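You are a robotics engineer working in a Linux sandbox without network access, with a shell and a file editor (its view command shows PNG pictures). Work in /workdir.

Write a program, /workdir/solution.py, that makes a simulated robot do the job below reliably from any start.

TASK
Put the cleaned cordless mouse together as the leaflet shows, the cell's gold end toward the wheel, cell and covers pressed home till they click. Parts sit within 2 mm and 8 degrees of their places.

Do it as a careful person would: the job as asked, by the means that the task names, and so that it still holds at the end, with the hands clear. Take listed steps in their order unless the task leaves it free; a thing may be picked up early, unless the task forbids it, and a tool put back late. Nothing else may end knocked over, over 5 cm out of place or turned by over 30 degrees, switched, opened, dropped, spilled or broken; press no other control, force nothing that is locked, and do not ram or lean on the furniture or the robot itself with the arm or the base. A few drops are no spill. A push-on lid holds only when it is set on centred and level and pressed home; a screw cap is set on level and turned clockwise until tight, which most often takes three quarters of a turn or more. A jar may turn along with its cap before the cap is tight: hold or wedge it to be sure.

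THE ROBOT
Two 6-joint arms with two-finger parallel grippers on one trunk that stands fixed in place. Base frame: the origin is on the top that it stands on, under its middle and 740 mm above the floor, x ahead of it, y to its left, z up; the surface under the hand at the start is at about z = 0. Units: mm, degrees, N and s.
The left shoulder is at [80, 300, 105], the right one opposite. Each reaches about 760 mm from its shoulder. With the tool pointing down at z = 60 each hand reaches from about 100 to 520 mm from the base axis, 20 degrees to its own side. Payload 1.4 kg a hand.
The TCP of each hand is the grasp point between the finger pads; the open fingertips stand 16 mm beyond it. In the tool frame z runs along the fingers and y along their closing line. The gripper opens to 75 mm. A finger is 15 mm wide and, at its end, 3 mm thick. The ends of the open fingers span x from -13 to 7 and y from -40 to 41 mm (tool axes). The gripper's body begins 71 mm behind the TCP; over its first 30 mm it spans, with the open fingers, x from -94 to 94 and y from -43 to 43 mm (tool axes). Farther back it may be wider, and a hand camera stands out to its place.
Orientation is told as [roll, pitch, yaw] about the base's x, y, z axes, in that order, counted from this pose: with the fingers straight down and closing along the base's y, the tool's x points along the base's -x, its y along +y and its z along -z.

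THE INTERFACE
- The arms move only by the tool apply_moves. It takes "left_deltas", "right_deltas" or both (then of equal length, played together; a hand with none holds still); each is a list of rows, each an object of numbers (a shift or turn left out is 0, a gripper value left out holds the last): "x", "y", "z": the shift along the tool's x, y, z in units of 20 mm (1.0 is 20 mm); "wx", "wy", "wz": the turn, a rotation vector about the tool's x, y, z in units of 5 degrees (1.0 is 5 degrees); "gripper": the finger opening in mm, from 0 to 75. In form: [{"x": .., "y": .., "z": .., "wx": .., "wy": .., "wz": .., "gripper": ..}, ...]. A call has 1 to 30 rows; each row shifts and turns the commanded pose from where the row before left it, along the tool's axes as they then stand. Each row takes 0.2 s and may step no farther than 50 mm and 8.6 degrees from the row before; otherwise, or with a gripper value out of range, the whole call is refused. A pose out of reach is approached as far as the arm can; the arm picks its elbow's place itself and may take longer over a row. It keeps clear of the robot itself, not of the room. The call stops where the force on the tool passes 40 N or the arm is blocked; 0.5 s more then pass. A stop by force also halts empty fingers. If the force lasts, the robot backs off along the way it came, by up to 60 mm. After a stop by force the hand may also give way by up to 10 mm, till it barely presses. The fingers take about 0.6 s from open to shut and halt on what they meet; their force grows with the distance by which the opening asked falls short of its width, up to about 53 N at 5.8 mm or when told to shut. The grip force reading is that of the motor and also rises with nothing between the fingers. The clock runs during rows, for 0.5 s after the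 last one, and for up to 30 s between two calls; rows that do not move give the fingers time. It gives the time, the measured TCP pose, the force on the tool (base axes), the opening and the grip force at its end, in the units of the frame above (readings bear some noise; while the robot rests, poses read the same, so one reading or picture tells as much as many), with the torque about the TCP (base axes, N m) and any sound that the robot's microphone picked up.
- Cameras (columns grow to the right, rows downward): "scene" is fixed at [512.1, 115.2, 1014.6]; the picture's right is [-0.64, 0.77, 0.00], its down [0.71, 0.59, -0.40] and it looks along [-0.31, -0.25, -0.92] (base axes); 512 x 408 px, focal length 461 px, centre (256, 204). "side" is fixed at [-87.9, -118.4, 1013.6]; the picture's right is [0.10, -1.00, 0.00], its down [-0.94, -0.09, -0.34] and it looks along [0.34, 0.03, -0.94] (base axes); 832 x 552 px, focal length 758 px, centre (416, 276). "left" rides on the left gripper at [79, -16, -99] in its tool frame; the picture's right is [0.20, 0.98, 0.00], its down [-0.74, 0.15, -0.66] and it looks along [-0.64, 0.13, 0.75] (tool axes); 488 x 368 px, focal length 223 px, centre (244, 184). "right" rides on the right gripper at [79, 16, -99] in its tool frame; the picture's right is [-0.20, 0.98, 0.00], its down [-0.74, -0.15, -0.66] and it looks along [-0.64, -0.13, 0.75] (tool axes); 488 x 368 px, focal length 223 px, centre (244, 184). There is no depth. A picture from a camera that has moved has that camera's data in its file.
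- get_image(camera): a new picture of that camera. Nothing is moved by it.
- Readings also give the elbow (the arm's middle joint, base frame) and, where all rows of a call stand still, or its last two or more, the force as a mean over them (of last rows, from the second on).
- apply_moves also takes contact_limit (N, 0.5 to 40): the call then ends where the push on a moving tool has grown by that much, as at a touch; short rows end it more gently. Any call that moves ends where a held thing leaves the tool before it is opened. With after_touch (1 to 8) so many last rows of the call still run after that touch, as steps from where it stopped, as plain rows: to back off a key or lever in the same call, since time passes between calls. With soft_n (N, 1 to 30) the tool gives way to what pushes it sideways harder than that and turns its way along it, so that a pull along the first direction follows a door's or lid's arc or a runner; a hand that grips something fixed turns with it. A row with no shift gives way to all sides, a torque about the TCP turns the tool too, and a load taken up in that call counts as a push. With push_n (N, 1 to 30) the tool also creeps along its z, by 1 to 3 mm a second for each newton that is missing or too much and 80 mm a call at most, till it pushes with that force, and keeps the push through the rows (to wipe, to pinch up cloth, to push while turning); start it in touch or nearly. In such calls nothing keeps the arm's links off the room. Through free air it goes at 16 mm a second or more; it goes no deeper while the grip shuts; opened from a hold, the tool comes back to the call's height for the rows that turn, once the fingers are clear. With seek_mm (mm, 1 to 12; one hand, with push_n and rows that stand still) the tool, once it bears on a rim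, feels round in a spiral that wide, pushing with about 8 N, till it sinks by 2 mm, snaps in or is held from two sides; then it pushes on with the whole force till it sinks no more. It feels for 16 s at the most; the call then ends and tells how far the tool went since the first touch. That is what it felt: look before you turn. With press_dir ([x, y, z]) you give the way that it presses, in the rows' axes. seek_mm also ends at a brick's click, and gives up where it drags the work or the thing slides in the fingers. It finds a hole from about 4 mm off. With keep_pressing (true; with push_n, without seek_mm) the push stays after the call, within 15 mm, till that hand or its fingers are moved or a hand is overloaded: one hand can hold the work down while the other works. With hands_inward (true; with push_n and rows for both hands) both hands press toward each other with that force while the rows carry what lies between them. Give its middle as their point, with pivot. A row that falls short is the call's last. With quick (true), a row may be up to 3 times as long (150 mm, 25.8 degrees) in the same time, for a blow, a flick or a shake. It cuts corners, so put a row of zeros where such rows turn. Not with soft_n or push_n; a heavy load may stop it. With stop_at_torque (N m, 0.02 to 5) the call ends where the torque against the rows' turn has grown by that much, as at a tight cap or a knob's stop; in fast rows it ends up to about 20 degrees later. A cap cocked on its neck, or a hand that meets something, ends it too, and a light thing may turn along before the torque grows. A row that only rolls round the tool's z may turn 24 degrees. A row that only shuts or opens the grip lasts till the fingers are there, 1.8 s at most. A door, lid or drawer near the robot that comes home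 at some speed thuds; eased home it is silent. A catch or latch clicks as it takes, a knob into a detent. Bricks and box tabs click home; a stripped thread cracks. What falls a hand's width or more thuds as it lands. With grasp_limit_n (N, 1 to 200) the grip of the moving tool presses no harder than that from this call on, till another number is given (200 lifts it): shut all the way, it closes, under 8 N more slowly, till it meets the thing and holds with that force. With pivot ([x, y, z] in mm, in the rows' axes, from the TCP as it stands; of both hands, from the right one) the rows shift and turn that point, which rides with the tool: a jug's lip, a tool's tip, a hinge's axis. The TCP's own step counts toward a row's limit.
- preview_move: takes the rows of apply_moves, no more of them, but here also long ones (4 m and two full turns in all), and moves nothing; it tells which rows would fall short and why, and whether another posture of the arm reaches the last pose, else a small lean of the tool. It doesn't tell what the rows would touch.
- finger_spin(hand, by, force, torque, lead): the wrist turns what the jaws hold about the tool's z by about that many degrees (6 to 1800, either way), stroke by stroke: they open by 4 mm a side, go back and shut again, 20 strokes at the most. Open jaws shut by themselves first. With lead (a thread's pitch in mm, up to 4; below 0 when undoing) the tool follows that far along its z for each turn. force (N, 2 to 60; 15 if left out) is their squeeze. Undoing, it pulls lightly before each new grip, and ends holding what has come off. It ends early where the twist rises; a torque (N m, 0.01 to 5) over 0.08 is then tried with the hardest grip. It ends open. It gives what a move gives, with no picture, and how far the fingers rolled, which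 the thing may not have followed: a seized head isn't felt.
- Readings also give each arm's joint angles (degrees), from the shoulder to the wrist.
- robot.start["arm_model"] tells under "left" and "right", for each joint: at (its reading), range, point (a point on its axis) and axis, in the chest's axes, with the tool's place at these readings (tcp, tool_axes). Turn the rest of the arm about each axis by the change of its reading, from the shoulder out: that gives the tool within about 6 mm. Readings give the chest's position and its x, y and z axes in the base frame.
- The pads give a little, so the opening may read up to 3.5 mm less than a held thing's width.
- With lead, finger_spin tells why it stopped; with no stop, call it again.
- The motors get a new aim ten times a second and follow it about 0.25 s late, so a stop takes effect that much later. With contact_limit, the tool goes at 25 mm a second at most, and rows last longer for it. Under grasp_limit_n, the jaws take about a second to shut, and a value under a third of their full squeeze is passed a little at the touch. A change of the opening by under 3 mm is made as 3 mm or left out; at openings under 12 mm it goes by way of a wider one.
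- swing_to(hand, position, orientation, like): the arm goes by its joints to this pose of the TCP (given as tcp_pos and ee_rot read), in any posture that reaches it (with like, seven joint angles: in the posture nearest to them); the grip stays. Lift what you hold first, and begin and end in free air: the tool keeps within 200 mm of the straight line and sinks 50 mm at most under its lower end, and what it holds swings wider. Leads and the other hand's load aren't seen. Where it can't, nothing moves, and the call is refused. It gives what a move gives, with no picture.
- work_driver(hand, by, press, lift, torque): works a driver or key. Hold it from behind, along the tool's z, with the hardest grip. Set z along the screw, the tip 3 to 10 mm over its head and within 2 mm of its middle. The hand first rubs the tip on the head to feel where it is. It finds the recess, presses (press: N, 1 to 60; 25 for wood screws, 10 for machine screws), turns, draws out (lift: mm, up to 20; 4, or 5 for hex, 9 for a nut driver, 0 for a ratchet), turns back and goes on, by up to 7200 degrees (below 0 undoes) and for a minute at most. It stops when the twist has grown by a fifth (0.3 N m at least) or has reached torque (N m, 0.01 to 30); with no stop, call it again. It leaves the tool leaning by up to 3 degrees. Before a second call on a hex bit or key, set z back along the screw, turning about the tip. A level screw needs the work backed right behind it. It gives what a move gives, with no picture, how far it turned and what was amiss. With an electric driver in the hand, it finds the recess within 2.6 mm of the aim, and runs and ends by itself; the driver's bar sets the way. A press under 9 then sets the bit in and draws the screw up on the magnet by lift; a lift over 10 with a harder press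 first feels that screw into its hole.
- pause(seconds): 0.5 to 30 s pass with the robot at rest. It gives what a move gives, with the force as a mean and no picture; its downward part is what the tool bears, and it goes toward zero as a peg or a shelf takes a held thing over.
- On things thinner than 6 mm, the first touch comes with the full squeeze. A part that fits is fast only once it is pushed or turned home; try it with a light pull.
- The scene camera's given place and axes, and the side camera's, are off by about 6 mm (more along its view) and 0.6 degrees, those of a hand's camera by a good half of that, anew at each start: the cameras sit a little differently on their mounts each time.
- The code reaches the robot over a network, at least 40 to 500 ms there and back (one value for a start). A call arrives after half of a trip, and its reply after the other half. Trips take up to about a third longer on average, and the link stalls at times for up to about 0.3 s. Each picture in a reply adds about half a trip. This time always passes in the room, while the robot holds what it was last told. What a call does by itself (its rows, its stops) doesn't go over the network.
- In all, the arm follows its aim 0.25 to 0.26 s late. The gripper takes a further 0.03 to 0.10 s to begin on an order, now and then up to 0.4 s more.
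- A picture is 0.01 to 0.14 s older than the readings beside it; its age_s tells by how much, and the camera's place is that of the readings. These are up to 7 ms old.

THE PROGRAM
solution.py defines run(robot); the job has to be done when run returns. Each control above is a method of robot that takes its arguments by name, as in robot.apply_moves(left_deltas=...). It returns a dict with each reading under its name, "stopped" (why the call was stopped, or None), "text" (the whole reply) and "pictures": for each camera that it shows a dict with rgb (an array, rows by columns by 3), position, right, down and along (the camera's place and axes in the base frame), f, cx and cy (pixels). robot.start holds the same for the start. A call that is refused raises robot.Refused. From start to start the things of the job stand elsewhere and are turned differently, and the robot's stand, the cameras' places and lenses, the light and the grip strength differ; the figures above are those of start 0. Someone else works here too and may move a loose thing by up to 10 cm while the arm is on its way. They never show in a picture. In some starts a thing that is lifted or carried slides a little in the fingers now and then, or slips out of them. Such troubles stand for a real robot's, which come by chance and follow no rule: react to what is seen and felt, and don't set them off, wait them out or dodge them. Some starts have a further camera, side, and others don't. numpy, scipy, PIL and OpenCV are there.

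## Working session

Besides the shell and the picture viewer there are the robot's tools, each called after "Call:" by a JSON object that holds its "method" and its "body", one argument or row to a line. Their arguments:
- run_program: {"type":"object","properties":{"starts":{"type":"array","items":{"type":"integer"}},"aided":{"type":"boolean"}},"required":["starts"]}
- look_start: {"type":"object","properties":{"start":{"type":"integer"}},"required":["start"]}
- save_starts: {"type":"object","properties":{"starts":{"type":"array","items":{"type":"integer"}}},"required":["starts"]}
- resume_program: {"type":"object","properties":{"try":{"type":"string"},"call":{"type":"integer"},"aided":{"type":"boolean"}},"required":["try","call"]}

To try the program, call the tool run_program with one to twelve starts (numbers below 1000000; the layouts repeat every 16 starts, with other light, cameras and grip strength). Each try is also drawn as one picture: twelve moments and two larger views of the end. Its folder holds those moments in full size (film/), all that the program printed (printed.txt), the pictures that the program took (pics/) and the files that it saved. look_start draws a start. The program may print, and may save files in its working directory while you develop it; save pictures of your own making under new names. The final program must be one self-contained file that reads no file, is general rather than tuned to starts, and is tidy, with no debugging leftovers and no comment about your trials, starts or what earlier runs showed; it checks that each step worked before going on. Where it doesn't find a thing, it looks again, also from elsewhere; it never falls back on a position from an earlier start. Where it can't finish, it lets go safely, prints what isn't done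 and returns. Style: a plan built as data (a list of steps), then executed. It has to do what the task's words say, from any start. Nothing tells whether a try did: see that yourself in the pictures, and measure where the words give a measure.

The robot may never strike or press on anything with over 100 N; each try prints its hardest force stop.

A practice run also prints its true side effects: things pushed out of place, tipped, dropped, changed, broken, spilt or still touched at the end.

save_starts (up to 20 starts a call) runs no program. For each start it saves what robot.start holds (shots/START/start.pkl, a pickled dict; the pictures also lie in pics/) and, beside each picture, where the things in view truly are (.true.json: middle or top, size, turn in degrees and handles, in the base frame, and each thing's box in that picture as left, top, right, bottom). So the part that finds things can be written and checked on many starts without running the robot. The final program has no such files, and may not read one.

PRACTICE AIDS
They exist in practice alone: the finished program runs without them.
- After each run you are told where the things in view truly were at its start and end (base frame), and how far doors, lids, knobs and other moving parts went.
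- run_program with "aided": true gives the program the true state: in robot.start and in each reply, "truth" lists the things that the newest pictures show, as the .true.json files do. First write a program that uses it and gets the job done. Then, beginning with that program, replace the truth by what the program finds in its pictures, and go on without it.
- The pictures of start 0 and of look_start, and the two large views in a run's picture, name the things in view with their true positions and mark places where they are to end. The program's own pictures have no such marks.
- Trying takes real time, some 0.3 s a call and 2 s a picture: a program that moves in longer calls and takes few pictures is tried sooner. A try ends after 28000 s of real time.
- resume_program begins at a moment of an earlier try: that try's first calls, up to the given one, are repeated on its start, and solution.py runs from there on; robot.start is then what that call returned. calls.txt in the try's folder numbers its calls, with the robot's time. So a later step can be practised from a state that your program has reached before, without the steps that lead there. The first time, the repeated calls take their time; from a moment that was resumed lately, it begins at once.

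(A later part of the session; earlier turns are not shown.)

Call:
{"method": "run_program", "body": {
  "starts": [112,113,114,115,116,118,119,120,121,122,123,125]
}}

```text
start 112: the program ran to its end; ended at 1092 s after 509 calls; force stops 0; side effects: none; picture: runs/017_start112/film.png
truly, at the start (base frame, mm): mouse bottom shell middle [265.0, 178.0, 10.0], turned -116.0 degrees; mouse board middle [192.0, -316.0, 8.0], turned -93.0 degrees; mouse wheel middle [285.0, -147.0, 12.0], turned 2.0 degrees; penlight cell middle [198.0, -60.0, 7.0], turned -169.0 degrees; button cover middle [237.0, -216.0, 14.0], turned 116.0 degrees; palm cover middle [274.0, -318.0, 15.0], turned 163.0 degrees; leaflet middle [570.0, -262.0, 133.0], turned -87.0 degrees; scorched cell middle [279.0, 485.0, 13.0], turned -90.0 degrees; spare cell rest middle [278.0, 485.0, 3.0], turned -90.0 degrees; cell rest middle [268.0, 80.0, 3.0], turned -90.0 degrees; wheel holder middle [318.0, 5.0, 5.0], turned -90.0 degrees; pack cover middle [278.0, 700.0, 20.0], turned -90.0 degrees; battery pack shell middle [278.0, 700.0, 16.0], turned -90.0 degrees; leaflet middle [587.0, 700.0, 133.0], turned -90.0 degrees
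truly, at the end (base frame, mm): mouse bottom shell middle [353.0, 204.0, 10.0], turned -116.0 degrees; mouse board middle [372.0, 193.0, 13.0], turned -118.0 degrees; mouse wheel middle [376.0, 192.0, 19.0], turned 63.0 degrees; button cover middle [377.0, 192.0, 20.0], turned -117.0 degrees; palm cover middle [328.0, 216.0, 20.0], turned -117.0 degrees; scorched cell middle [279.0, 485.0, 13.0], turned -90.0 degrees; spare cell rest middle [278.0, 485.0, 3.0], turned -90.0 degrees; pack cover middle [278.0, 700.0, 20.0], turned -90.0 degrees; battery pack shell middle [278.0, 700.0, 16.0], turned -90.0 degrees

start 113: the program ran to its end; ended at 601 s after 265 calls; force stops 0; side effects: none; picture: runs/017_start113/film.png
truly, at the start (base frame, mm): mouse bottom shell middle [414.0, 114.0, 10.0], turned 15.0 degrees; mouse board middle [235.0, 119.0, 8.0], turned -179.0 degrees; mouse wheel middle [265.0, -25.0, 12.0], turned 175.0 degrees; penlight cell middle [231.0, 351.0, 7.0], turned -73.0 degrees; button cover middle [376.0, -58.0, 14.0], turned 5.0 degrees; palm cover middle [173.0, -168.0, 15.0], turned -126.0 degrees; wheel holder middle [318.0, 205.0, 5.0], turned -90.0 degrees; cell rest middle [268.0, 280.0, 3.0], turned -90.0 degrees; leaflet middle [606.0, 52.0, 133.0], turned -94.0 degrees
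truly, at the end (base frame, mm): mouse bottom shell middle [258.0, 12.0, 10.0], turned -75.0 degrees; mouse wheel middle [283.0, 19.0, 19.0], turned -74.0 degrees; button cover middle [284.0, 19.0, 20.0], turned -75.0 degrees; palm cover middle [232.0, 5.0, 21.0], turned -76.0 degrees; scorched cell middle [279.0, 685.0, 13.0], turned -90.0 degrees; spare cell rest middle [278.0, 685.0, 3.0], turned -90.0 degrees; cell rest middle [268.0, 280.0, 3.0], turned -90.0 degrees; wheel holder middle [318.0, 205.0, 5.0], turned -90.0 degrees; pack cover middle [278.0, 900.0, 20.0], turned -90.0 degrees; battery pack shell middle [278.0, 900.0, 16.0], turned -90.0 degrees
Gave up: the mouse was not found. Not done: press the palm cover on

start 114: the program ran to its end; ended at 675 s after 359 calls; force stops 0; side effects: none; picture: runs/017_start114/film.png
truly, at the start (base frame, mm): mouse bottom shell middle [354.0, -154.0, 10.0], turned -46.0 degrees; mouse board middle [162.0, 19.0, 8.0], turned -104.0 degrees; mouse wheel middle [189.0, 176.0, 12.0], turned 12.0 degrees; penlight cell middle [49.0, -79.0, 7.0], turned 7.0 degrees; button cover middle [314.0, -258.0, 14.0], turned -168.0 degrees; palm cover middle [171.0, -345.0, 15.0], turned -121.0 degrees; leaflet middle [567.0, -209.0, 133.0], turned -91.0 degrees; scorched cell middle [279.0, 485.0, 13.0], turned -90.0 degrees; spare cell rest middle [278.0, 485.0, 3.0], turned -90.0 degrees; cell rest middle [268.0, 80.0, 3.0], turned -90.0 degrees; wheel holder middle [318.0, 5.0, 5.0], turned -90.0 degrees; pack cover middle [278.0, 700.0, 20.0], turned -90.0 degrees; battery pack shell middle [278.0, 700.0, 16.0], turned -90.0 degrees; leaflet middle [587.0, 700.0, 133.0], turned -90.0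 degrees
truly, at the end (base frame, mm): mouse bottom shell middle [203.0, -74.0, 10.0], turned -61.0 degrees; mouse board middle [222.0, -63.0, 13.0], turned -60.0 degrees; mouse wheel middle [225.0, -61.0, 19.0], turned 119.0 degrees; penlight cell middle [185.0, -84.0, 14.0], turned -61.0 degrees; button cover middle [227.0, -61.0, 20.0], turned -62.0 degrees; palm cover middle [180.0, -88.0, 20.0], turned -62.0 degrees; scorched cell middle [279.0, 485.0, 13.0], turned -90.0 degrees; spare cell rest middle [278.0, 485.0, 3.0], turned -90.0 degrees; pack cover middle [278.0, 700.0, 20.0], turned -90.0 degrees; battery pack shell middle [278.0, 700.0, 16.0], turned -90.0 degrees

start 115: the program ran to its end; ended at 621 s after 322 calls; force stops 0; side effects: none; picture: runs/017_start115/film.png
truly, at the start (base frame, mm): mouse bottom shell middle [278.0, 72.0, 10.0], turned -178.0 degrees; mouse board middle [208.0, -94.0, 8.0], turned 15.0 degrees; mouse wheel middle [166.0, 41.0, 12.0], turned 65.0 degrees; penlight cell middle [383.0, 21.0, 7.0], turned -104.0 degrees; button cover middle [357.0, -104.0, 14.0], turned -161.0 degrees; palm cover middle [285.0, -233.0, 15.0], turned 48.0 degrees; wheel holder middle [318.0, 205.0, 5.0], turned -90.0 degrees; cell rest middle [268.0, 280.0, 3.0], turned -90.0 degrees; leaflet middle [596.0, 17.0, 133.0], turned -96.0 degrees; scorched cell middle [279.0, 685.0, 13.0], turned -90.0 degrees; spare cell rest middle [278.0, 685.0, 3.0], turned -90.0 degrees
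truly, at the end (base frame, mm): mouse bottom shell middle [266.0, 34.0, 10.0], turned 51.0 degrees; mouse board middle [248.0, 48.0, 13.0], turned 52.0 degrees; mouse wheel middle [245.0, 50.0, 19.0], turned -128.0 degrees; penlight cell middle [282.0, 21.0, 14.0], turned 50.0 degrees; button cover middle [245.0, 51.0, 20.0], turned 52.0 degrees; palm cover middle [287.0, 17.0, 20.0], turned 51.0 degrees; scorched cell middle [279.0, 685.0, 13.0], turned -90.0 degrees; spare cell rest middle [278.0, 685.0, 3.0], turned -90.0 degrees; cell rest middle [268.0, 280.0, 3.0], turned -90.0 degrees; wheel holder middle [318.0, 205.0, 5.0], turned -90.0 degrees

start 116: the program ran to its end; ended at 353 s after 159 calls; force stops 0; side effects: none; picture: runs/017_start116/film.png
truly, at the start (base frame, mm): mouse bottom shell middle [232.0, -50.0, 10.0], turned 178.0 degrees; mouse board middle [167.0, 295.0, 8.0], turned 85.0 degrees; mouse wheel middle [191.0, 83.0, 12.0], turned 69.0 degrees; penlight cell middle [321.0, 42.0, 7.0], turned -95.0 degrees; button cover middle [332.0, -63.0, 14.0], turned 149.0 degrees; palm cover middle [280.0, -232.0, 15.0], turned -111.0 degrees; wheel holder middle [318.0, 205.0, 5.0], turned -90.0 degrees; cell rest middle [268.0, 280.0, 3.0], turned -90.0 degrees; leaflet middle [550.0, -4.0, 133.0], turned -98.0 degrees; scorched cell middle [279.0, 685.0, 13.0], turned -90.0 degrees; spare cell rest middle [278.0, 685.0, 3.0], turned -90.0 degrees
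truly, at the end (base frame, mm): mouse bottom shell middle [232.0, -51.0, 10.0], turned 178.0 degrees; mouse board middle [232.0, -73.0, 13.0], turned 178.0 degrees; mouse wheel middle [232.0, -77.0, 19.0], turned 179.0 degrees; penlight cell middle [232.0, -30.0, 13.0], turned 179.0 degrees; button cover middle [384.0, -108.0, 14.0], turned 133.0 degrees; palm cover middle [280.0, -232.0, 15.0], turned -111.0 degrees; scorched cell middle [279.0, 685.0, 13.0], turned -90.0 degrees; spare cell rest middle [278.0, 685.0, 3.0], turned -90.0 degrees; cell rest middle [268.0, 280.0, 3.0], turned -90.0 degrees; wheel holder middle [318.0, 205.0, 5.0], turned -90.0 degrees; battery pack shell middle [278.0, 900.0, 16.0], turned -90.0 degrees
Gave up: no hand reaches the button cover. Not done: press the button cover on; press the palm cover on

start 118: the program ran to its end; ended at 654 s after 321 calls; force stops 0; side effects: none; picture: runs/017_start118/film.png
truly, at the start (base frame, mm): mouse bottom shell middle [370.0, 165.0, 10.0], turned 8.0 degrees; mouse board middle [123.0, 96.0, 8.0], turned -6.0 degrees; mouse wheel middle [272.0, -113.0, 12.0], turned -92.0 degrees; penlight cell middle [289.0, 78.0, 7.0], turned -71.0 degrees; button cover middle [131.0, -97.0, 14.0], turned 95.0 degrees; palm cover middle [290.0, -215.0, 15.0], turned -53.0 degrees; wheel holder middle [268.0, 155.0, 5.0], turned -90.0 degrees; cell rest middle [218.0, 230.0, 3.0], turned -90.0 degrees; leaflet middle [539.0, -46.0, 133.0], turned -87.0 degrees; scorched cell middle [229.0, 635.0, 13.0], turned -90.0 degrees; spare cell rest middle [228.0, 635.0, 3.0], turned -90.0 degrees
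truly, at the end (base frame, mm): mouse bottom shell middle [371.0, 163.0, 10.0], turned 8.0 degrees; mouse board middle [369.0, 185.0, 13.0], turned 5.0 degrees; mouse wheel middle [369.0, 189.0, 19.0], turned 8.0 degrees; penlight cell middle [374.0, 143.0, 13.0], turned 9.0 degrees; button cover middle [367.0, 190.0, 20.0], turned 8.0 degrees; palm cover middle [374.0, 136.0, 20.0], turned 8.0 degrees; scorched cell middle [229.0, 635.0, 13.0], turned -90.0 degrees; spare cell rest middle [228.0, 635.0, 3.0], turned -90.0 degrees; cell rest middle [218.0, 230.0, 3.0], turned -90.0 degrees; pack cover middle [228.0, 850.0, 20.0], turned -90.0 degrees; battery pack shell middle [228.0, 850.0, 16.0], turned -90.0 degrees; wheel holder middle [268.0, 155.0, 5.0], turned -90.0 degrees

start 119: the program ran to its end; ended at 522 s after 250 calls; force stops 0; side effects: none; picture: runs/017_start119/film.png
truly, at the start (base frame, mm): mouse bottom shell middle [205.0, -246.0, 10.0], turned 57.0 degrees; mouse board middle [188.0, 162.0, 8.0], turned -103.0 degrees; mouse wheel middle [192.0, -40.0, 12.0], turned 97.0 degrees; penlight cell middle [280.0, 48.0, 7.0], turned 66.0 degrees; button cover middle [114.0, 6.0, 14.0], turned -133.0 degrees; palm cover middle [368.0, 0.0, 15.0], turned 179.0 degrees; wheel holder middle [268.0, 205.0, 5.0], turned -90.0 degrees; cell rest middle [218.0, 280.0, 3.0], turned -90.0 degrees; leaflet middle [557.0, 70.0, 133.0], turned -91.0 degrees; scorched cell middle [229.0, 685.0, 13.0], turned -90.0 degrees; spare cell rest middle [228.0, 685.0, 3.0], turned -90.0 degrees
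truly, at the end (base frame, mm): mouse bottom shell middle [270.0, -100.0, 10.0], turned 119.0 degrees; mouse board middle [250.0, -111.0, 13.0], turned 119.0 degrees; mouse wheel middle [247.0, -113.0, 19.0], turned 119.0 degrees; penlight cell middle [288.0, -90.0, 13.0], turned 119.0 degrees; button cover middle [246.0, -114.0, 20.0], turned 119.0 degrees; palm cover middle [293.0, -87.0, 20.0], turned 119.0 degrees; scorched cell middle [229.0, 685.0, 13.0], turned -90.0 degrees; spare cell rest middle [228.0, 685.0, 3.0], turned -90.0 degrees; cell rest middle [218.0, 280.0, 3.0], turned -90.0 degrees; wheel holder middle [268.0, 205.0, 5.0], turned -90.0 degrees; pack cover middle [228.0, 900.0, 20.0], turned -90.0 degrees; battery pack shell middle [228.0, 900.0, 16.0], turned -90.0 degrees

start 120: the program ran to its end; ended at 1360 s after 618 calls; force stops 0; side effects: none; picture: runs/017_start120/film.png
truly, at the start (base frame, mm): mouse bottom shell middle [204.0, -49.0, 10.0], turned 173.0 degrees; mouse board middle [461.0, 182.0, 8.0], turned 124.0 degrees; mouse wheel middle [323.0, 61.0, 12.0], turned -102.0 degrees; penlight cell middle [374.0, 159.0, 7.0], turned 10.0 degrees; button cover middle [168.0, 212.0, 14.0], turned -113.0 degrees; palm cover middle [308.0, -151.0, 15.0], turned 135.0 degrees; cell rest middle [268.0, 230.0, 3.0], turned -90.0 degrees; wheel holder middle [318.0, 155.0, 5.0], turned -90.0 degrees; leaflet middle [599.0, 23.0, 133.0], turned -91.0 degrees; scorched cell middle [279.0, 635.0, 13.0], turned -90.0 degrees; spare cell rest middle [278.0, 635.0, 3.0], turned -90.0 degrees
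truly, at the end (base frame, mm): mouse bottom shell middle [217.0, -61.0, 10.0], turned 93.0 degrees; mouse board middle [195.0, -62.0, 13.0], turned 93.0 degrees; mouse wheel middle [191.0, -63.0, 19.0], turned -87.0 degrees; penlight cell middle [238.0, -60.0, 13.0], turned 95.0 degrees; button cover middle [190.0, -62.0, 20.0], turned 93.0 degrees; palm cover middle [238.0, 37.0, 11.0], turned -90.0 degrees; scorched cell middle [279.0, 635.0, 13.0], turned -90.0 degrees; spare cell rest middle [278.0, 635.0, 3.0], turned -90.0 degrees; cell rest middle [268.0, 230.0, 3.0], turned -90.0 degrees; pack cover middle [278.0, 850.0, 20.0], turned -90.0 degrees; battery pack shell middle [278.0, 850.0, 16.0], turned -90.0 degrees
Gave up: the palm cover was lost from view. Not done: press the palm cover on

start 121: the program ran to its end; ended at 453 s after 229 calls; force stops 0; side effects: none; picture: runs/017_start121/film.png
truly, at the start (base frame, mm): mouse bottom shell middle [161.0, -16.0, 10.0], turned -100.0 degrees; mouse board middle [341.0, 29.0, 8.0], turned -15.0 degrees; mouse wheel middle [255.0, 158.0, 12.0], turned 88.0 degrees; penlight cell middle [346.0, 290.0, 7.0], turned 20.0 degrees; button cover middle [359.0, 118.0, 14.0], turned -3.0 degrees; palm cover middle [207.0, -126.0, 15.0], turned -36.0 degrees; wheel holder middle [318.0, 205.0, 5.0], turned -90.0 degrees; cell rest middle [268.0, 280.0, 3.0], turned -90.0 degrees; leaflet middle [586.0, 52.0, 133.0], turned -79.0 degrees; scorched cell middle [279.0, 685.0, 13.0], turned -90.0 degrees; spare cell rest middle [278.0, 685.0, 3.0], turned -90.0 degrees
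truly, at the end (base frame, mm): mouse bottom shell middle [159.0, -16.0, 10.0], turned -101.0 degrees; mouse board middle [180.0, -19.0, 13.0], turned -101.0 degrees; mouse wheel middle [185.0, -20.0, 19.0], turned 79.0 degrees; penlight cell middle [139.0, -12.0, 13.0], turned -102.0 degrees; button cover middle [186.0, -21.0, 20.0], turned -101.0 degrees; palm cover middle [132.0, -11.0, 20.0], turned -101.0 degrees; scorched cell middle [279.0, 685.0, 13.0], turned -90.0 degrees; spare cell rest middle [278.0, 685.0, 3.0], turned -90.0 degrees; cell rest middle [268.0, 280.0, 3.0], turned -90.0 degrees; wheel holder middle [318.0, 205.0, 5.0], turned -90.0 degrees; battery pack shell middle [278.0, 900.0, 16.0], turned -90.0 degrees

start 122: the program ran to its end; ended at 298 s after 152 calls; force stops 0; side effects: none; picture: runs/017_start122/film.png
truly, at the start (base frame, mm): mouse bottom shell middle [149.0, -34.0, 10.0], turned -164.0 degrees; mouse board middle [354.0, 133.0, 8.0], turned 162.0 degrees; mouse wheel middle [301.0, 23.0, 12.0], turned 137.0 degrees; penlight cell middle [139.0, 321.0, 7.0], turned 174.0 degrees; button cover middle [81.0, 135.0, 14.0], turned -135.0 degrees; palm cover middle [245.0, -75.0, 15.0], turned -160.0 degrees; wheel holder middle [318.0, 205.0, 5.0], turned -90.0 degrees; cell rest middle [268.0, 280.0, 3.0], turned -90.0 degrees; leaflet middle [575.0, 33.0, 133.0], turned -87.0 degrees; scorched cell middle [279.0, 685.0, 13.0], turned -90.0 degrees; spare cell rest middle [278.0, 685.0, 3.0], turned -90.0 degrees
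truly, at the end (base frame, mm): mouse bottom shell middle [208.0, 64.0, 10.0], turned 105.0 degrees; mouse board middle [186.0, 58.0, 13.0], turned 105.0 degrees; mouse wheel middle [183.0, 57.0, 19.0], turned -74.0 degrees; penlight cell middle [139.0, 321.0, 7.0], turned 174.0 degrees; button cover middle [81.0, 135.0, 14.0], turned -135.0 degrees; palm cover middle [245.0, -75.0, 15.0], turned -160.0 degrees; scorched cell middle [279.0, 685.0, 13.0], turned -90.0 degrees; spare cell rest middle [278.0, 685.0, 3.0], turned -90.0 degrees; cell rest middle [268.0, 280.0, 3.0], turned -90.0 degrees; wheel holder middle [318.0, 205.0, 5.0], turned -90.0 degrees; pack cover middle [278.0, 900.0, 20.0], turned -90.0 degrees; battery pack shell middle [278.0, 900.0, 16.0], turned -90.0 degrees
Gave up: the left arm was stopped (out of reach). Not done: press the cell in, gold end toward the wheel; press the button cover on; press the palm cover on

start 123: the program ran to its end; ended at 530 s after 280 calls; force stops 0; side effects: none; picture: runs/017_start123/film.png
truly, at the start (base frame, mm): mouse bottom shell middle [189.0, -41.0, 10.0], turned -84.0 degrees; mouse board middle [120.0, -230.0, 8.0], turned -122.0 degrees; mouse wheel middle [216.0, -214.0, 12.0], turned -62.0 degrees; penlight cell middle [338.0, 15.0, 7.0], turned -51.0 degrees; button cover middle [327.0, -147.0, 14.0], turned -126.0 degrees; palm cover middle [167.0, -375.0, 15.0], turned -140.0 degrees; cell rest middle [218.0, 130.0, 3.0], turned -90.0 degrees; wheel holder middle [268.0, 55.0, 5.0], turned -90.0 degrees; leaflet middle [535.0, -33.0, 133.0], turned -79.0 degrees
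truly, at the end (base frame, mm): mouse bottom shell middle [197.0, -35.0, 10.0], turned -85.0 degrees; mouse board middle [219.0, -33.0, 13.0], turned -87.0 degrees; mouse wheel middle [222.0, -33.0, 19.0], turned -87.0 degrees; penlight cell middle [176.0, -37.0, 13.0], turned -84.0 degrees; button cover middle [224.0, -33.0, 20.0], turned -86.0 degrees; palm cover middle [170.0, -38.0, 20.0], turned -86.0 degrees; scorched cell middle [229.0, 535.0, 13.0], turned -90.0 degrees; spare cell rest middle [228.0, 535.0, 3.0], turned -90.0 degrees; battery pack shell middle [228.0, 750.0, 16.0], turned -90.0 degrees; cell rest middle [218.0, 130.0, 3.0], turned -90.0 degrees

start 125: the program ran to its end; ended at 727 s after 323 calls; force stops 0; side effects: none; picture: runs/017_start125/film.png
truly, at the start (base frame, mm): mouse bottom shell middle [255.0, -35.0, 10.0], turned -25.0 degrees; mouse board middle [341.0, -147.0, 8.0], turned 43.0 degrees; mouse wheel middle [348.0, 104.0, 12.0], turned 159.0 degrees; penlight cell middle [215.0, 322.0, 7.0], turned -58.0 degrees; button cover middle [127.0, -182.0, 14.0], turned -8.0 degrees; palm cover middle [291.0, -232.0, 15.0], turned -136.0 degrees; wheel holder middle [268.0, 155.0, 5.0], turned -90.0 degrees; cell rest middle [218.0, 230.0, 3.0], turned -90.0 degrees; leaflet middle [525.0, 37.0, 133.0], turned -96.0 degrees; scorched cell middle [229.0, 635.0, 13.0], turned -90.0 degrees; spare cell rest middle [228.0, 635.0, 3.0], turned -90.0 degrees
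truly, at the end (base frame, mm): mouse bottom shell middle [224.0, -8.0, 10.0], turned 94.0 degrees; mouse board middle [203.0, -9.0, 13.0], turned 93.0 degrees; mouse wheel middle [199.0, -9.0, 19.0], turned -87.0 degrees; penlight cell middle [245.0, -6.0, 14.0], turned 95.0 degrees; button cover middle [197.0, -9.0, 20.0], turned 94.0 degrees; palm cover middle [252.0, -6.0, 20.0], turned 94.0 degrees; scorched cell middle [229.0, 635.0, 13.0], turned -90.0 degrees; spare cell rest middle [228.0, 635.0, 3.0], turned -90.0 degrees; cell rest middle [218.0, 230.0, 3.0], turned -90.0 degrees; pack cover middle [228.0, 850.0, 20.0], turned -90.0 degrees; battery pack shell middle [228.0, 850.0, 16.0], turned -90.0 degrees; wheel holder middle [268.0, 155.0, 5.0], turned -90.0 degrees
```

```bash
cd /workdir/runs; cat > ../dev/brief.sh <<'EOF'
#!/bin/bash
# brief.sh RUNGLOB : key lines of the notes
for d in /workdir/runs/$1; do echo "== $(basename $d)"; grep -E "^[0-9]+ (TROUBLE|CRASH|go to|set down|clicked|pressed|rummag|search|cpu)" $d/notes.txt | sed -E 's/ tilt 0.0//; s/go to //; s/button cover/BC/g; s/palm cover/PC/g; s/ right / R /; s/ left / L /; s/\.[0-9]+//g; s/TROUBLE/!!/' | tr '\n' '|'; echo; done
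EOF
chmod +x ../dev/brief.sh; ../dev/brief.sh '017_*'
```

```text
== 017_start112
8 board R -1 19 -18 31|19 set down board <170 40 0 yaw -90>|30 board L -1 10 0 5|45 !! the board needs another grip|50 set down board <190 40 0 yaw -75>|57 board L -1 0 0 37|120 !! the board has slid in the fingers|125 set down board <190 40 0 yaw -62>|132 board L -1 -10 0 79|182 wheel R -1 0 0 4|196 set down wheel <230 20 12 yaw 0>|207 wheel L 1 0 0 20|238 cell L -1 0 0 41|247 !! the fingers do not get to the cell|249 cell L -1 0 0 101|258 !! the fingers do not get to the cell|265 cell R 1 0 0 0|278 set down cell <230 0 7 yaw 120>|288 cell L -1 10 0 82|319 clicked 9|328 BC R 1 0 0 1|341 set down BC <170 60 0 yaw -150>|352 BC L -1 0 0 2|400 BC L -1 0 0 10|412 pressed True|418 PC R -1 0 0 0|432 set down PC <170 60 0 yaw -90>|443 PC L -1 0 0 42|493 PC L -1 0 0 0|506 pressed True|509 cpu 131|
== 017_start113
9 mouse L 1 0 0 1|21 set down mouse <190 20 0 yaw -75>|28 board L -1 10 0 3|62 wheel L -1 0 0 14|96 cell L -1 19 0 12|132 clicked 9|142 BC R -1 0 0 2|166 clicked 9|172 PC R -1 0 0 40|209 !! the PC has slid in the fingers|214 set down PC <250 0 0 yaw -117>|225 PC L -1 0 0 42|243 !! the mouse was not found|248 set down PC <230 0 0 yaw -76>|257 !! the mouse was not found|259 !! the mouse was not found|261 !! the mouse was not found|263 !! the mouse was not found|265 !! the mouse was not found|265 cpu 188|
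== 017_start114
9 mouse R -1 0 0 0|20 set down mouse <210 -80 0 yaw -60>|31 board L -1 10 0 5|72 wheel L -1 10 0 3|112 cell L 1 0 -20 47|124 set down cell <190 0 7 yaw -60>|128 !! the L arm was stopped (stopped in row 9 (left hand): the held thing left the tool; the commanded pose is now the measured one)|136 cell L -1 19 0 14|176 cell L -1 0 0 0|183 pressed True|190 BC R -1 0 0 2|198 !! the BC was lost from view|203 BC R -1 -10 0 44|209 !! the BC was lost from view|215 BC R 1 0 0 0|228 set down BC <170 20 0 yaw -150>|239 BC L -1 0 0 2|271 clicked 9|280 PC R -1 0 -22 29|294 set down PC <170 20 0 yaw 30>|305 PC L 1 0 0 5|353 clicked 17|359 cpu 110|
== 017_start115
9 mouse R 1 -10 0 7|22 set down mouse <270 40 0 yaw 45>|30 board R -1 0 0 13|63 wheel R 1 10 0 6|94 cell R 1 19 0 17|128 clicked 9|134 BC R -1 0 0 0|144 !! the BC was lost from view|151 BC R 1 0 0 42|249 clicked 17|255 PC R 1 0 0 0|301 PC R 1 0 0 0|318 pressed True|322 cpu 107|
== 017_start116
20 board L 1 27 18 71|32 set down board <170 -180 0 yaw 120>|43 board R 1 10 0 11|76 wheel R 1 10 0 3|110 cell L -1 0 0 33|148 clicked 9|154 BC L -1 -10 0 25|159 !! no hand reaches the BC|159 !! no hand reaches the BC|159 !! no hand reaches the BC|159 !! no hand reaches the BC|159 !! no hand reaches the BC|159 !! no hand reaches the BC|159 !! no hand reaches the BC|159 cpu 63|
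== 017_start118
9 board L 1 0 0 36|118 wheel L 1 10 0 17|150 cell L 1 10 0 16|184 clicked 9|191 BC L -1 0 0 22|229 clicked 9|238 PC R -1 0 0 0|253 set down PC <230 0 0 yaw 30>|264 PC L 1 0 0 4|315 clicked 17|321 cpu 85|
== 017_start119
8 mouse R 1 0 0 0|21 set down mouse <270 -100 0 yaw 120>|31 board L -1 0 0 33|91 wheel R -1 10 0 8|120 cell R 1 0 0 26|148 clicked 9|158 BC L -1 0 0 19|194 clicked 9|204 PC R 1 0 0 19|244 clicked 17|250 cpu 85|
== 017_start120
9 mouse R 1 0 0 0|21 set down mouse <210 -20 0 yaw 90>|32 board L 1 -10 0 46|74 wheel R -1 10 0 6|118 cell L 1 0 0 26|160 clicked 9|166 BC L -1 0 0 22|170 BC L -1 10 0 69|200 clicked 9|211 PC R 1 0 0 2|225 !! the PC has slid in the fingers|230 set down PC <230 60 0 yaw 49>|241 PC L 1 0 0 8|257 !! the PC lies badly in the fingers|262 set down PC <230 40 0 yaw 90>|269 PC L 1 -10 0 42|278 PC R 1 10 0 44|286 PC L -1 0 0 47|461 !! the PC has slid in the fingers|468 set down PC <230 40 0 yaw 88>|476 PC L 1 -10 0 42|480 PC L 1 -10 0 42|484 PC L 1 -10 0 42|498 !! the L arm was stopped (stopped in row 7 (left hand): the held thing left the tool; the commanded pose is now the measured one)|504 PC R 1 -10 0 79|514 PC L 1 0 0 88|521 PC R 1 -10 0 68|528 PC L 1 0 0 89|535 PC R 1 -10 0 68|542 PC L 1 0 0 89|543 !! there is no grip in which the PC can be fitted|549 PC R 1 -10 0 68|556 PC L -1 10 0 96|563 PC R 1 -10 0 68|570 PC L -1 10 0 95|577 PC R 1 -10 0 68|587 PC R 1 -10 0 79|588 !! there is no grip in which the PC can be fitted|594 PC L -1 10 0 93|601 PC R 1 0 0 110|615 !! the PC was lost from view|618 cpu 239|
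== 017_start121
9 board L -1 10 0 7|49 wheel L -1 10 0 3|82 cell L -1 19 0 12|91 !! the fingers do not get to the cell|93 cell L -1 10 0 65|148 clicked 9|155 BC L -1 10 0 27|183 clicked 9|190 PC L 1 -10 0 55|222 clicked 17|229 cpu 70|
== 017_start122
9 mouse L -1 0 0 0|17 mouse L -1 0 0 0|30 set down mouse <210 60 0 yaw 105>|37 board L -1 10 0 3|66 wheel L 1 10 0 3|102 !! the L arm was stopped (out of reach)|110 !! the L arm was stopped (out of reach)|118 !! the L arm was stopped (out of reach)|126 !! the L arm was stopped (out of reach)|134 !! the L arm was stopped (out of reach)|142 !! the L arm was stopped (out of reach)|150 !! the L arm was stopped (out of reach)|152 cpu 67|
== 017_start123
8 board R -1 19 18 59|23 !! the R arm was stopped (stopped in row 13 (right hand): the held thing L the tool; the commanded pose is now the measured one)|29 board R -1 10 0 48|74 wheel R -1 10 0 3|106 cell L -1 10 0 33|148 clicked 9|157 BC R -1 0 0 2|188 clicked 9|194 PC R -1 0 0 62|257 PC L -1 0 0 0|276 pressed True|280 cpu 84|
== 017_start125
9 mouse L 1 0 0 0|17 mouse L 1 0 0 2|31 set down mouse <210 -20 0 yaw 90>|42 board R -1 10 0 5|76 wheel L 1 10 0 5|116 cell L -1 19 0 13|165 clicked 27|180 BC R -1 27 -22 59|192 set down BC <170 100 0 yaw 120>|204 BC L -1 0 0 5|264 clicked 9|274 PC R 1 0 0 12|317 clicked 17|323 cpu 110|
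```

```bash
cd /workdir/runs; cat ../dev/show.py; cut -c1-170 017_start112/notes.txt | sed -n 1,135p
```

```text
"""show.py RUN call,call,... [size] [out] [cols] [raw]"""
import sys
from dv import *
def load(run):
    run=glob.glob(f'/workdir/runs/{run}*')[0]
    return pickle.load(open(run+'/log.pkl','rb'))
_m={}
def body(b):
    k=id(b[0])
    if k not in _m: _m[k]=Model(b[0])
    return Body(_m[k],b[1].copy(),b[2],b[3])
def shot_of(L,n):
    pic=list(L[1][n['pic']][2]['pictures'].values())[0]
    return Shot(pic,n['camera'],[body(b) for b in n['blockers']])
if __name__=='__main__':
    L=load(sys.argv[1]); calls=[int(x) for x in sys.argv[2].split(',')]
    size=float(sys.argv[3]) if len(sys.argv)>3 else 150; out=int(sys.argv[4]) if len(sys.argv)>4 else 400; cols=int(sys.argv[5]) if len(sys.argv)>5 else 3
    raw=len(sys.argv)>6
    ims=[]
    for n in L[2]:
        if n['call'] in calls and 'pic' in n:
            s=shot_of(L,n); bs=[body(b) for b in n['bodies']]
            if not bs: ims.append(cv2.resize(s.rgb.astype(np.uint8),(out,int(out*.75)))); continue
            at=apply(bs[-1].pose,bs[-1].model.points.mean(0))
            if raw: ims.append(draw(s,[],size,out,at=at,text=n['text'][:50]))
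            ims.append(draw(s,bs,size,out,at=at,text=n['text'][:50]))
    montage(ims,cols,'/workdir/w/a.png')
0 mount left 0.68 [-4.2 -0.4 6.7]
0 mount right 0.61 [-9.3 0.8 3.6]
5 survey scene mouse False 0.86 <265.7 185.6 -3.2 yaw -115.3 tilt 1.6>
5 survey scene board False 0.77 <194.4 -302.1 -1.1 yaw -91.8 tilt 0.9>
5 survey scene wheel False 0.83 <285.3 -135.3 11.8 yaw 2.0 tilt 0.2>
5 survey scene cell False 0.88 <199.9 -48.9 6.2 yaw -168.9 tilt 0.3>
5 survey scene button cover False 0.81 <239.4 -203.8 -2.2 yaw 116.3 tilt 0.3>
5 survey scene palm cover False 0.87 <274.9 -304.7 -1.7 yaw 162.9 tilt 0.7>
5 set out 314.24 ((326.96 <230.0 180.0 0.0 yaw -45.0 tilt 0.0>) (327.76 <250.0 200.0 0.0 yaw 135.0 tilt 0.0>))
5 bring board inf 0.00
8 go to board right -1 19 -18 31.33
9 spot board False 0.80 0.86 <186.2 -320.7 2.9 yaw -91.4 tilt 2.9>
10 near [-4.1 -18.5 -38.7 -0.3 2.4 0.6]
12 track board 0.73 0.88 [0.0 -1.7 0.1 -0.7 -1.0 0.2]
12 near [-0.3 1.3 1.8 -1.4 0.5 0.3]
12 near [-0.3 1.3 -10.7 -1.4 0.5 0.3]
14 track board 0.71 0.85 [-1.2 0.2 0.4 -0.0 -0.4 0.1]
14 near [1.4 0.8 1.0 -0.6 -0.6 0.2]
15 gripped 17.40 [2.1 -3.3 -0.2]
17 feel 0.73 0.86 [1.2 -0.6 1.7 -1.2 0.8 17.9]
19 set down board <170.0 40.0 0.0 yaw -90.0 tilt 0.0>
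23 bring board 5.33 0.00
30 go to board left -1 10 0 5.33
31 spot board False 0.82 0.91 <166.0 58.5 5.5 yaw -107.2 tilt 4.7>
32 near [-2.5 14.4 -38.6 2.6 4.0 -17.3]
34 track board 0.74 0.90 [-1.3 3.0 3.7 -0.2 -0.3 -0.2]
34 near [2.4 0.9 4.6 -0.2 0.2 -0.4]
34 near [2.4 0.9 -7.9 -0.2 0.2 -0.4]
37 track board 0.74 0.88 [-0.2 0.9 -0.4 -0.9 -0.2 0.3]
37 near [2.1 -0.1 -1.5 -0.6 1.0 0.6]
39 track board 0.75 0.89 [0.9 0.6 -0.1 -0.4 0.3 0.1]
39 near [0.3 -1.3 0.3 0.2 0.4 0.0]
40 gripped 15.20 [3.3 -5.1 10.3]
42 feel 0.80 0.92 [-0.3 -0.7 0.1 -1.7 0.8 -0.0]
45 spot mouse False 0.84 0.80 <345.2 224.3 6.0 yaw -103.5 tilt 1.3>
45 TROUBLE the board needs another grip
50 set down board <190.0 40.0 0.0 yaw -75.2 tilt 0.0>
54 bring board 37.84 25.84
57 go to board left -1 0 0 37.84
58 spot board False 0.81 0.89 <191.1 39.9 3.0 yaw -75.6 tilt 1.7>
59 near [2.0 2.7 -40.2 -1.7 0.5 -0.5]
61 track board 0.76 0.91 [0.7 0.2 -0.2 0.1 -0.2 0.1]
61 near [0.9 -0.5 -0.4 -0.2 -0.1 0.1]
61 near [0.9 -0.5 -12.9 -0.2 -0.1 0.1]
63 track board 0.72 0.85 [0.4 -0.1 0.0 0.4 0.1 0.1]
63 near [-0.3 -0.2 0.3 0.1 -0.5 0.1]
64 gripped 15.20 [3.2 -4.5 10.5]
66 feel 0.79 0.87 [-0.1 -0.6 1.0 -0.6 0.0 -0.1]
69 spot mouse False 0.85 0.84 <356.2 203.4 1.2 yaw -103.6 tilt 1.7>
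70 feel 0.82 0.89 [0.1 -0.1 0.2 0.1 -0.4 -0.2]
70 station 21 [13.2 -23.4 -23.1 1.6 1.0 0.1]
73 watch (0.93 0.89) [5.3 -4.0 -0.5 0.3 0.1 -0.2] [0.0 -0.1 0.1 -0.2 0.3 0.1]
73 station 21 [-4.9 -4.3 -0.1 0.0 -0.4 -0.2]
75 watch (0.93 0.90) [-1.1 -1.6 0.0 0.1 0.1 -0.0] [-0.0 0.0 -0.1 -0.1 0.2 0.2]
75 station 21 [-0.9 1.5 1.5 -0.2 -0.2 -0.0]
78 watch (0.94 0.89) [-0.7 0.5 0.2 -0.0 -0.1 0.1] [0.0 0.0 -0.0 0.1 -0.1 -0.1]
78 station 21 [0.9 0.5 0.9 -0.4 -0.5 0.1]
80 watch (0.93 0.88) [-0.6 -0.3 0.1 -0.1 -0.1 0.1] [-0.0 0.1 0.3 1.4 0.1 0.0]
80 station 10.50 [-0.6 0.9 -1.0 -0.2 1.1 0.0]
82 watch (0.94 0.88) [-0.9 -0.1 -0.2 -0.1 0.1 0.0] [0.0 -0.0 0.1 -0.1 0.0 -0.1]
82 station 10.50 [-0.4 0.9 -0.8 -0.3 1.0 0.1]
90 watch (0.95 0.87) [1.2 0.7 -0.1 0.2 0.0 -0.1] [0.0 0.0 0.2 1.0 0.0 -0.0]
90 station 10.50 [-0.1 -1.4 0.8 -0.7 1.7 0.3]
98 watch (0.92 0.89) [-0.4 -0.3 0.0 0.0 -0.1 0.1] [-0.0 -0.0 -0.1 -0.5 -0.1 0.1]
98 station 10.50 [-0.9 0.1 -0.4 -0.3 1.5 -0.3]
106 watch (0.93 0.90) [0.4 0.0 -0.0 -0.1 -0.0 -0.1] [-0.0 0.1 -0.1 0.2 0.3 0.1]
106 station 10.50 [-1.0 -0.4 -0.3 -0.5 1.8 0.1]
114 watch (0.94 0.88) [-0.1 -0.0 -0.1 -0.0 0.1 0.1] [0.0 -0.0 0.1 0.1 -0.1 -0.1]
114 station 10.50 [-0.7 0.3 -0.4 -0.3 1.9 -0.7]
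117 watch (0.92 0.82) [0.5 -0.3 -0.5 -0.1 -0.3 -0.0] [0.2 -2.1 0.9 -13.3 -1.0 0.3]
117 down 0 [-0.1 1.5 3.3 -10.5 0.1 1.1]
119 watch (0.92 0.84) [0.2 0.0 0.2 0.0 -0.3 -0.1] [0.1 -0.7 0.5 -1.6 -0.2 0.3]
120 feel 0.81 0.85 [0.1 -0.2 0.1 -0.8 -0.4 -0.3]
120 TROUBLE the board has slid in the fingers
125 set down board <190.0 40.0 0.0 yaw -62.5 tilt 0.0>
129 bring board 79.33 50.00
132 go to board left -1 -10 0 79.33
133 spot board False 0.85 0.93 <189.7 38.6 -0.1 yaw -62.9 tilt 2.3>
134 near [0.3 3.6 -41.7 -2.1 0.2 -0.6]
136 track board 0.76 0.92 [1.0 -0.8 -0.7 -0.5 0.4 -0.0]
136 near [-0.3 -0.7 -0.1 0.1 0.6 0.1]
136 near [-0.3 -0.7 -12.6 0.1 0.6 0.1]
138 track board 0.72 0.91 [0.5 -0.7 0.4 0.1 0.3 0.4]
138 near [-0.4 -0.7 0.4 0.5 0.1 0.2]
139 gripped 15.20 [4.1 -4.4 10.7]
141 feel 0.77 0.81 [-0.1 0.2 2.1 0.2 -0.3 -0.9]
144 spot mouse False 0.84 0.91 <351.0 202.8 -1.5 yaw -103.8 tilt 2.0>
145 feel 0.81 0.85 [0.2 0.1 -4.4 2.4 -0.5 0.7]
145 station 21 [2.8 0.8 -21.6 2.9 3.0 -1.1]
152 watch (0.92 0.89) [1.7 -0.3 0.7 0.2 0.2 -0.1] [0.1 -0.2 0.3 -0.0 -0.2 -0.2]
152 station 21 [-0.6 -1.2 0.8 1.0 -0.4 -0.2]
154 watch (0.87 0.87) [-0.1 0.1 0.1 -0.1 -0.0 0.0] [0.0 0.1 0.2 1.3 0.3 -0.0]
154 station 10.50 [-2.6 -0.6 -0.5 1.0 1.4 -0.1]
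162 watch (0.92 0.82) [-0.3 -0.2 0.2 0.1 0.0 0.1] [0.0 -0.1 0.1 0.1 0.0 0.0]
162 station 10.50 [-0.3 1.1 -0.8 1.4 1.0 -0.6]
170 watch (0.93 0.82) [0.2 0.0 -0.1 -0.0 -0.0 -0.1] [0.0 0.0 0.1 0.4 -0.1 -0.1]
170 station 10.50 [-0.3 0.5 0.7 1.5 1.1 0.6]
173 watch (0.91 0.86) [-0.5 -0.2 -0.0 -0.1 -0.0 0.1] [-0.1 -0.2 0.1 -0.7 0.4 0.2]
173 down 0 [0.5 0.4 1.0 1.1 -0.8 -0.5]
176 examine board (0.84 0.84) [0.4 0.2 1.5 1.9 -0.3 -0.1] 0.90 0.86
176 bring wheel inf 18.84
182 go to wheel right -1 0 0 4.18
183 spot wheel False 0.85 0.89 <290.3 -146.1 15.6 yaw 2.9 tilt 1.7>
184 near [6.4 -13.2 -34.8 -0.9 -2.3 0.6]
186 track wheel 0.80 0.85 [0.0 -1.1 -1.4 0.0 -1.0 -0.2]
186 near [-0.4 -1.5 -1.4 -0.2 -0.8 -0.1]
186 near [-0.4 -1.5 -16.6 -0.2 -0.8 -0.1]
189 track wheel 0.72 0.77 [-0.5 0.5 1.7 0.0 -0.4 -0.9]
189 near [-1.1 0.5 1.9 0.1 0.2 -0.6]
191 track wheel 0.73 0.81 [-0.2 -0.2 -0.8 0.0 -0.3 0.3]
191 near [-0.6 0.4 -0.6 -0.1 0.2 1.2]
192 gripped 7.40 [3.4 -1.7 -0.2]
194 feel 0.80 0.75 [-0.2 0.2 -0.4 -0.0 2.1 0.1]
196 set down wheel <230.0 20.0 12.0 yaw 0.0 tilt 0.0>
200 bring wheel 20.84 18.84
207 go to wheel left 1 0 0 20.84
208 spot wheel False 0.80 0.92 <230.9 38.0 14.1 yaw 13.0 tilt 0.3>
209 near [3.6 20.4 -37.3 1.0 -0.9 13.1]
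211 track wheel 0.72 0.84 [4.8 -1.3 0.7 -0.0 0.2 0.1]
211 near [5.5 -0.3 1.8 -0.5 -0.1 0.3]
213 track wheel 0.72 0.68 [-0.7 -1.6 -1.0 0.0 -0.2 0.2]
213 near [-1.1 -1.2 -1.2 0.2 0.2 -0.0]
213 near [-1.1 -1.2 -16.4 0.2 0.2 -0.0]
215 track wheel 0.68 0.83 [-2.0 -0.3 -0.7 0.0 0.2 0.1]
215 near [-1.8 0.1 -0.9 0.0 0.3 0.1]
216 gripped 7.00 [2.1 -5.1 10.8]
218 feel 0.79 0.80 [-0.6 -1.0 -0.1 0.0 2.9 -0.6]
221 spot mouse False 0.81 0.77 <351.8 201.8 0.8 yaw -103.3 tilt 0.6>
222 feel 0.80 0.69 [-0.0 0.7 0.7 -0.0 0.5 -0.1]
222 station 18.50 [0.6 1.3 -27.5 0.9 -0.4 0.6]
226 watch (0.74 0.66) [1.3 -0.2 0.0 -0.0 -0.1 -0.3] [-0.2 -0.2 -0.0 0.0 0.1 0.8]
226 station 18.50 [-0.5 -0.7 -0.5 -0.2 0.2 -1.9]
229 watch (0.75 0.69) [0.6 -0.1 -0.1 -0.1 -0.1 -0.1] [0.0 0.1 0.1 -0.0 0.2 1.0]
229 station 18.50 [-0.4 -0.3 -0.6 0.5 -0.0 -1.3]
232 watch (0.79 0.59) [-0.6 -0.4 -0.1 -0.1 -0.3 0.2] [0.5 0.2 0.2 -0.0 -0.0 -0.2]
```

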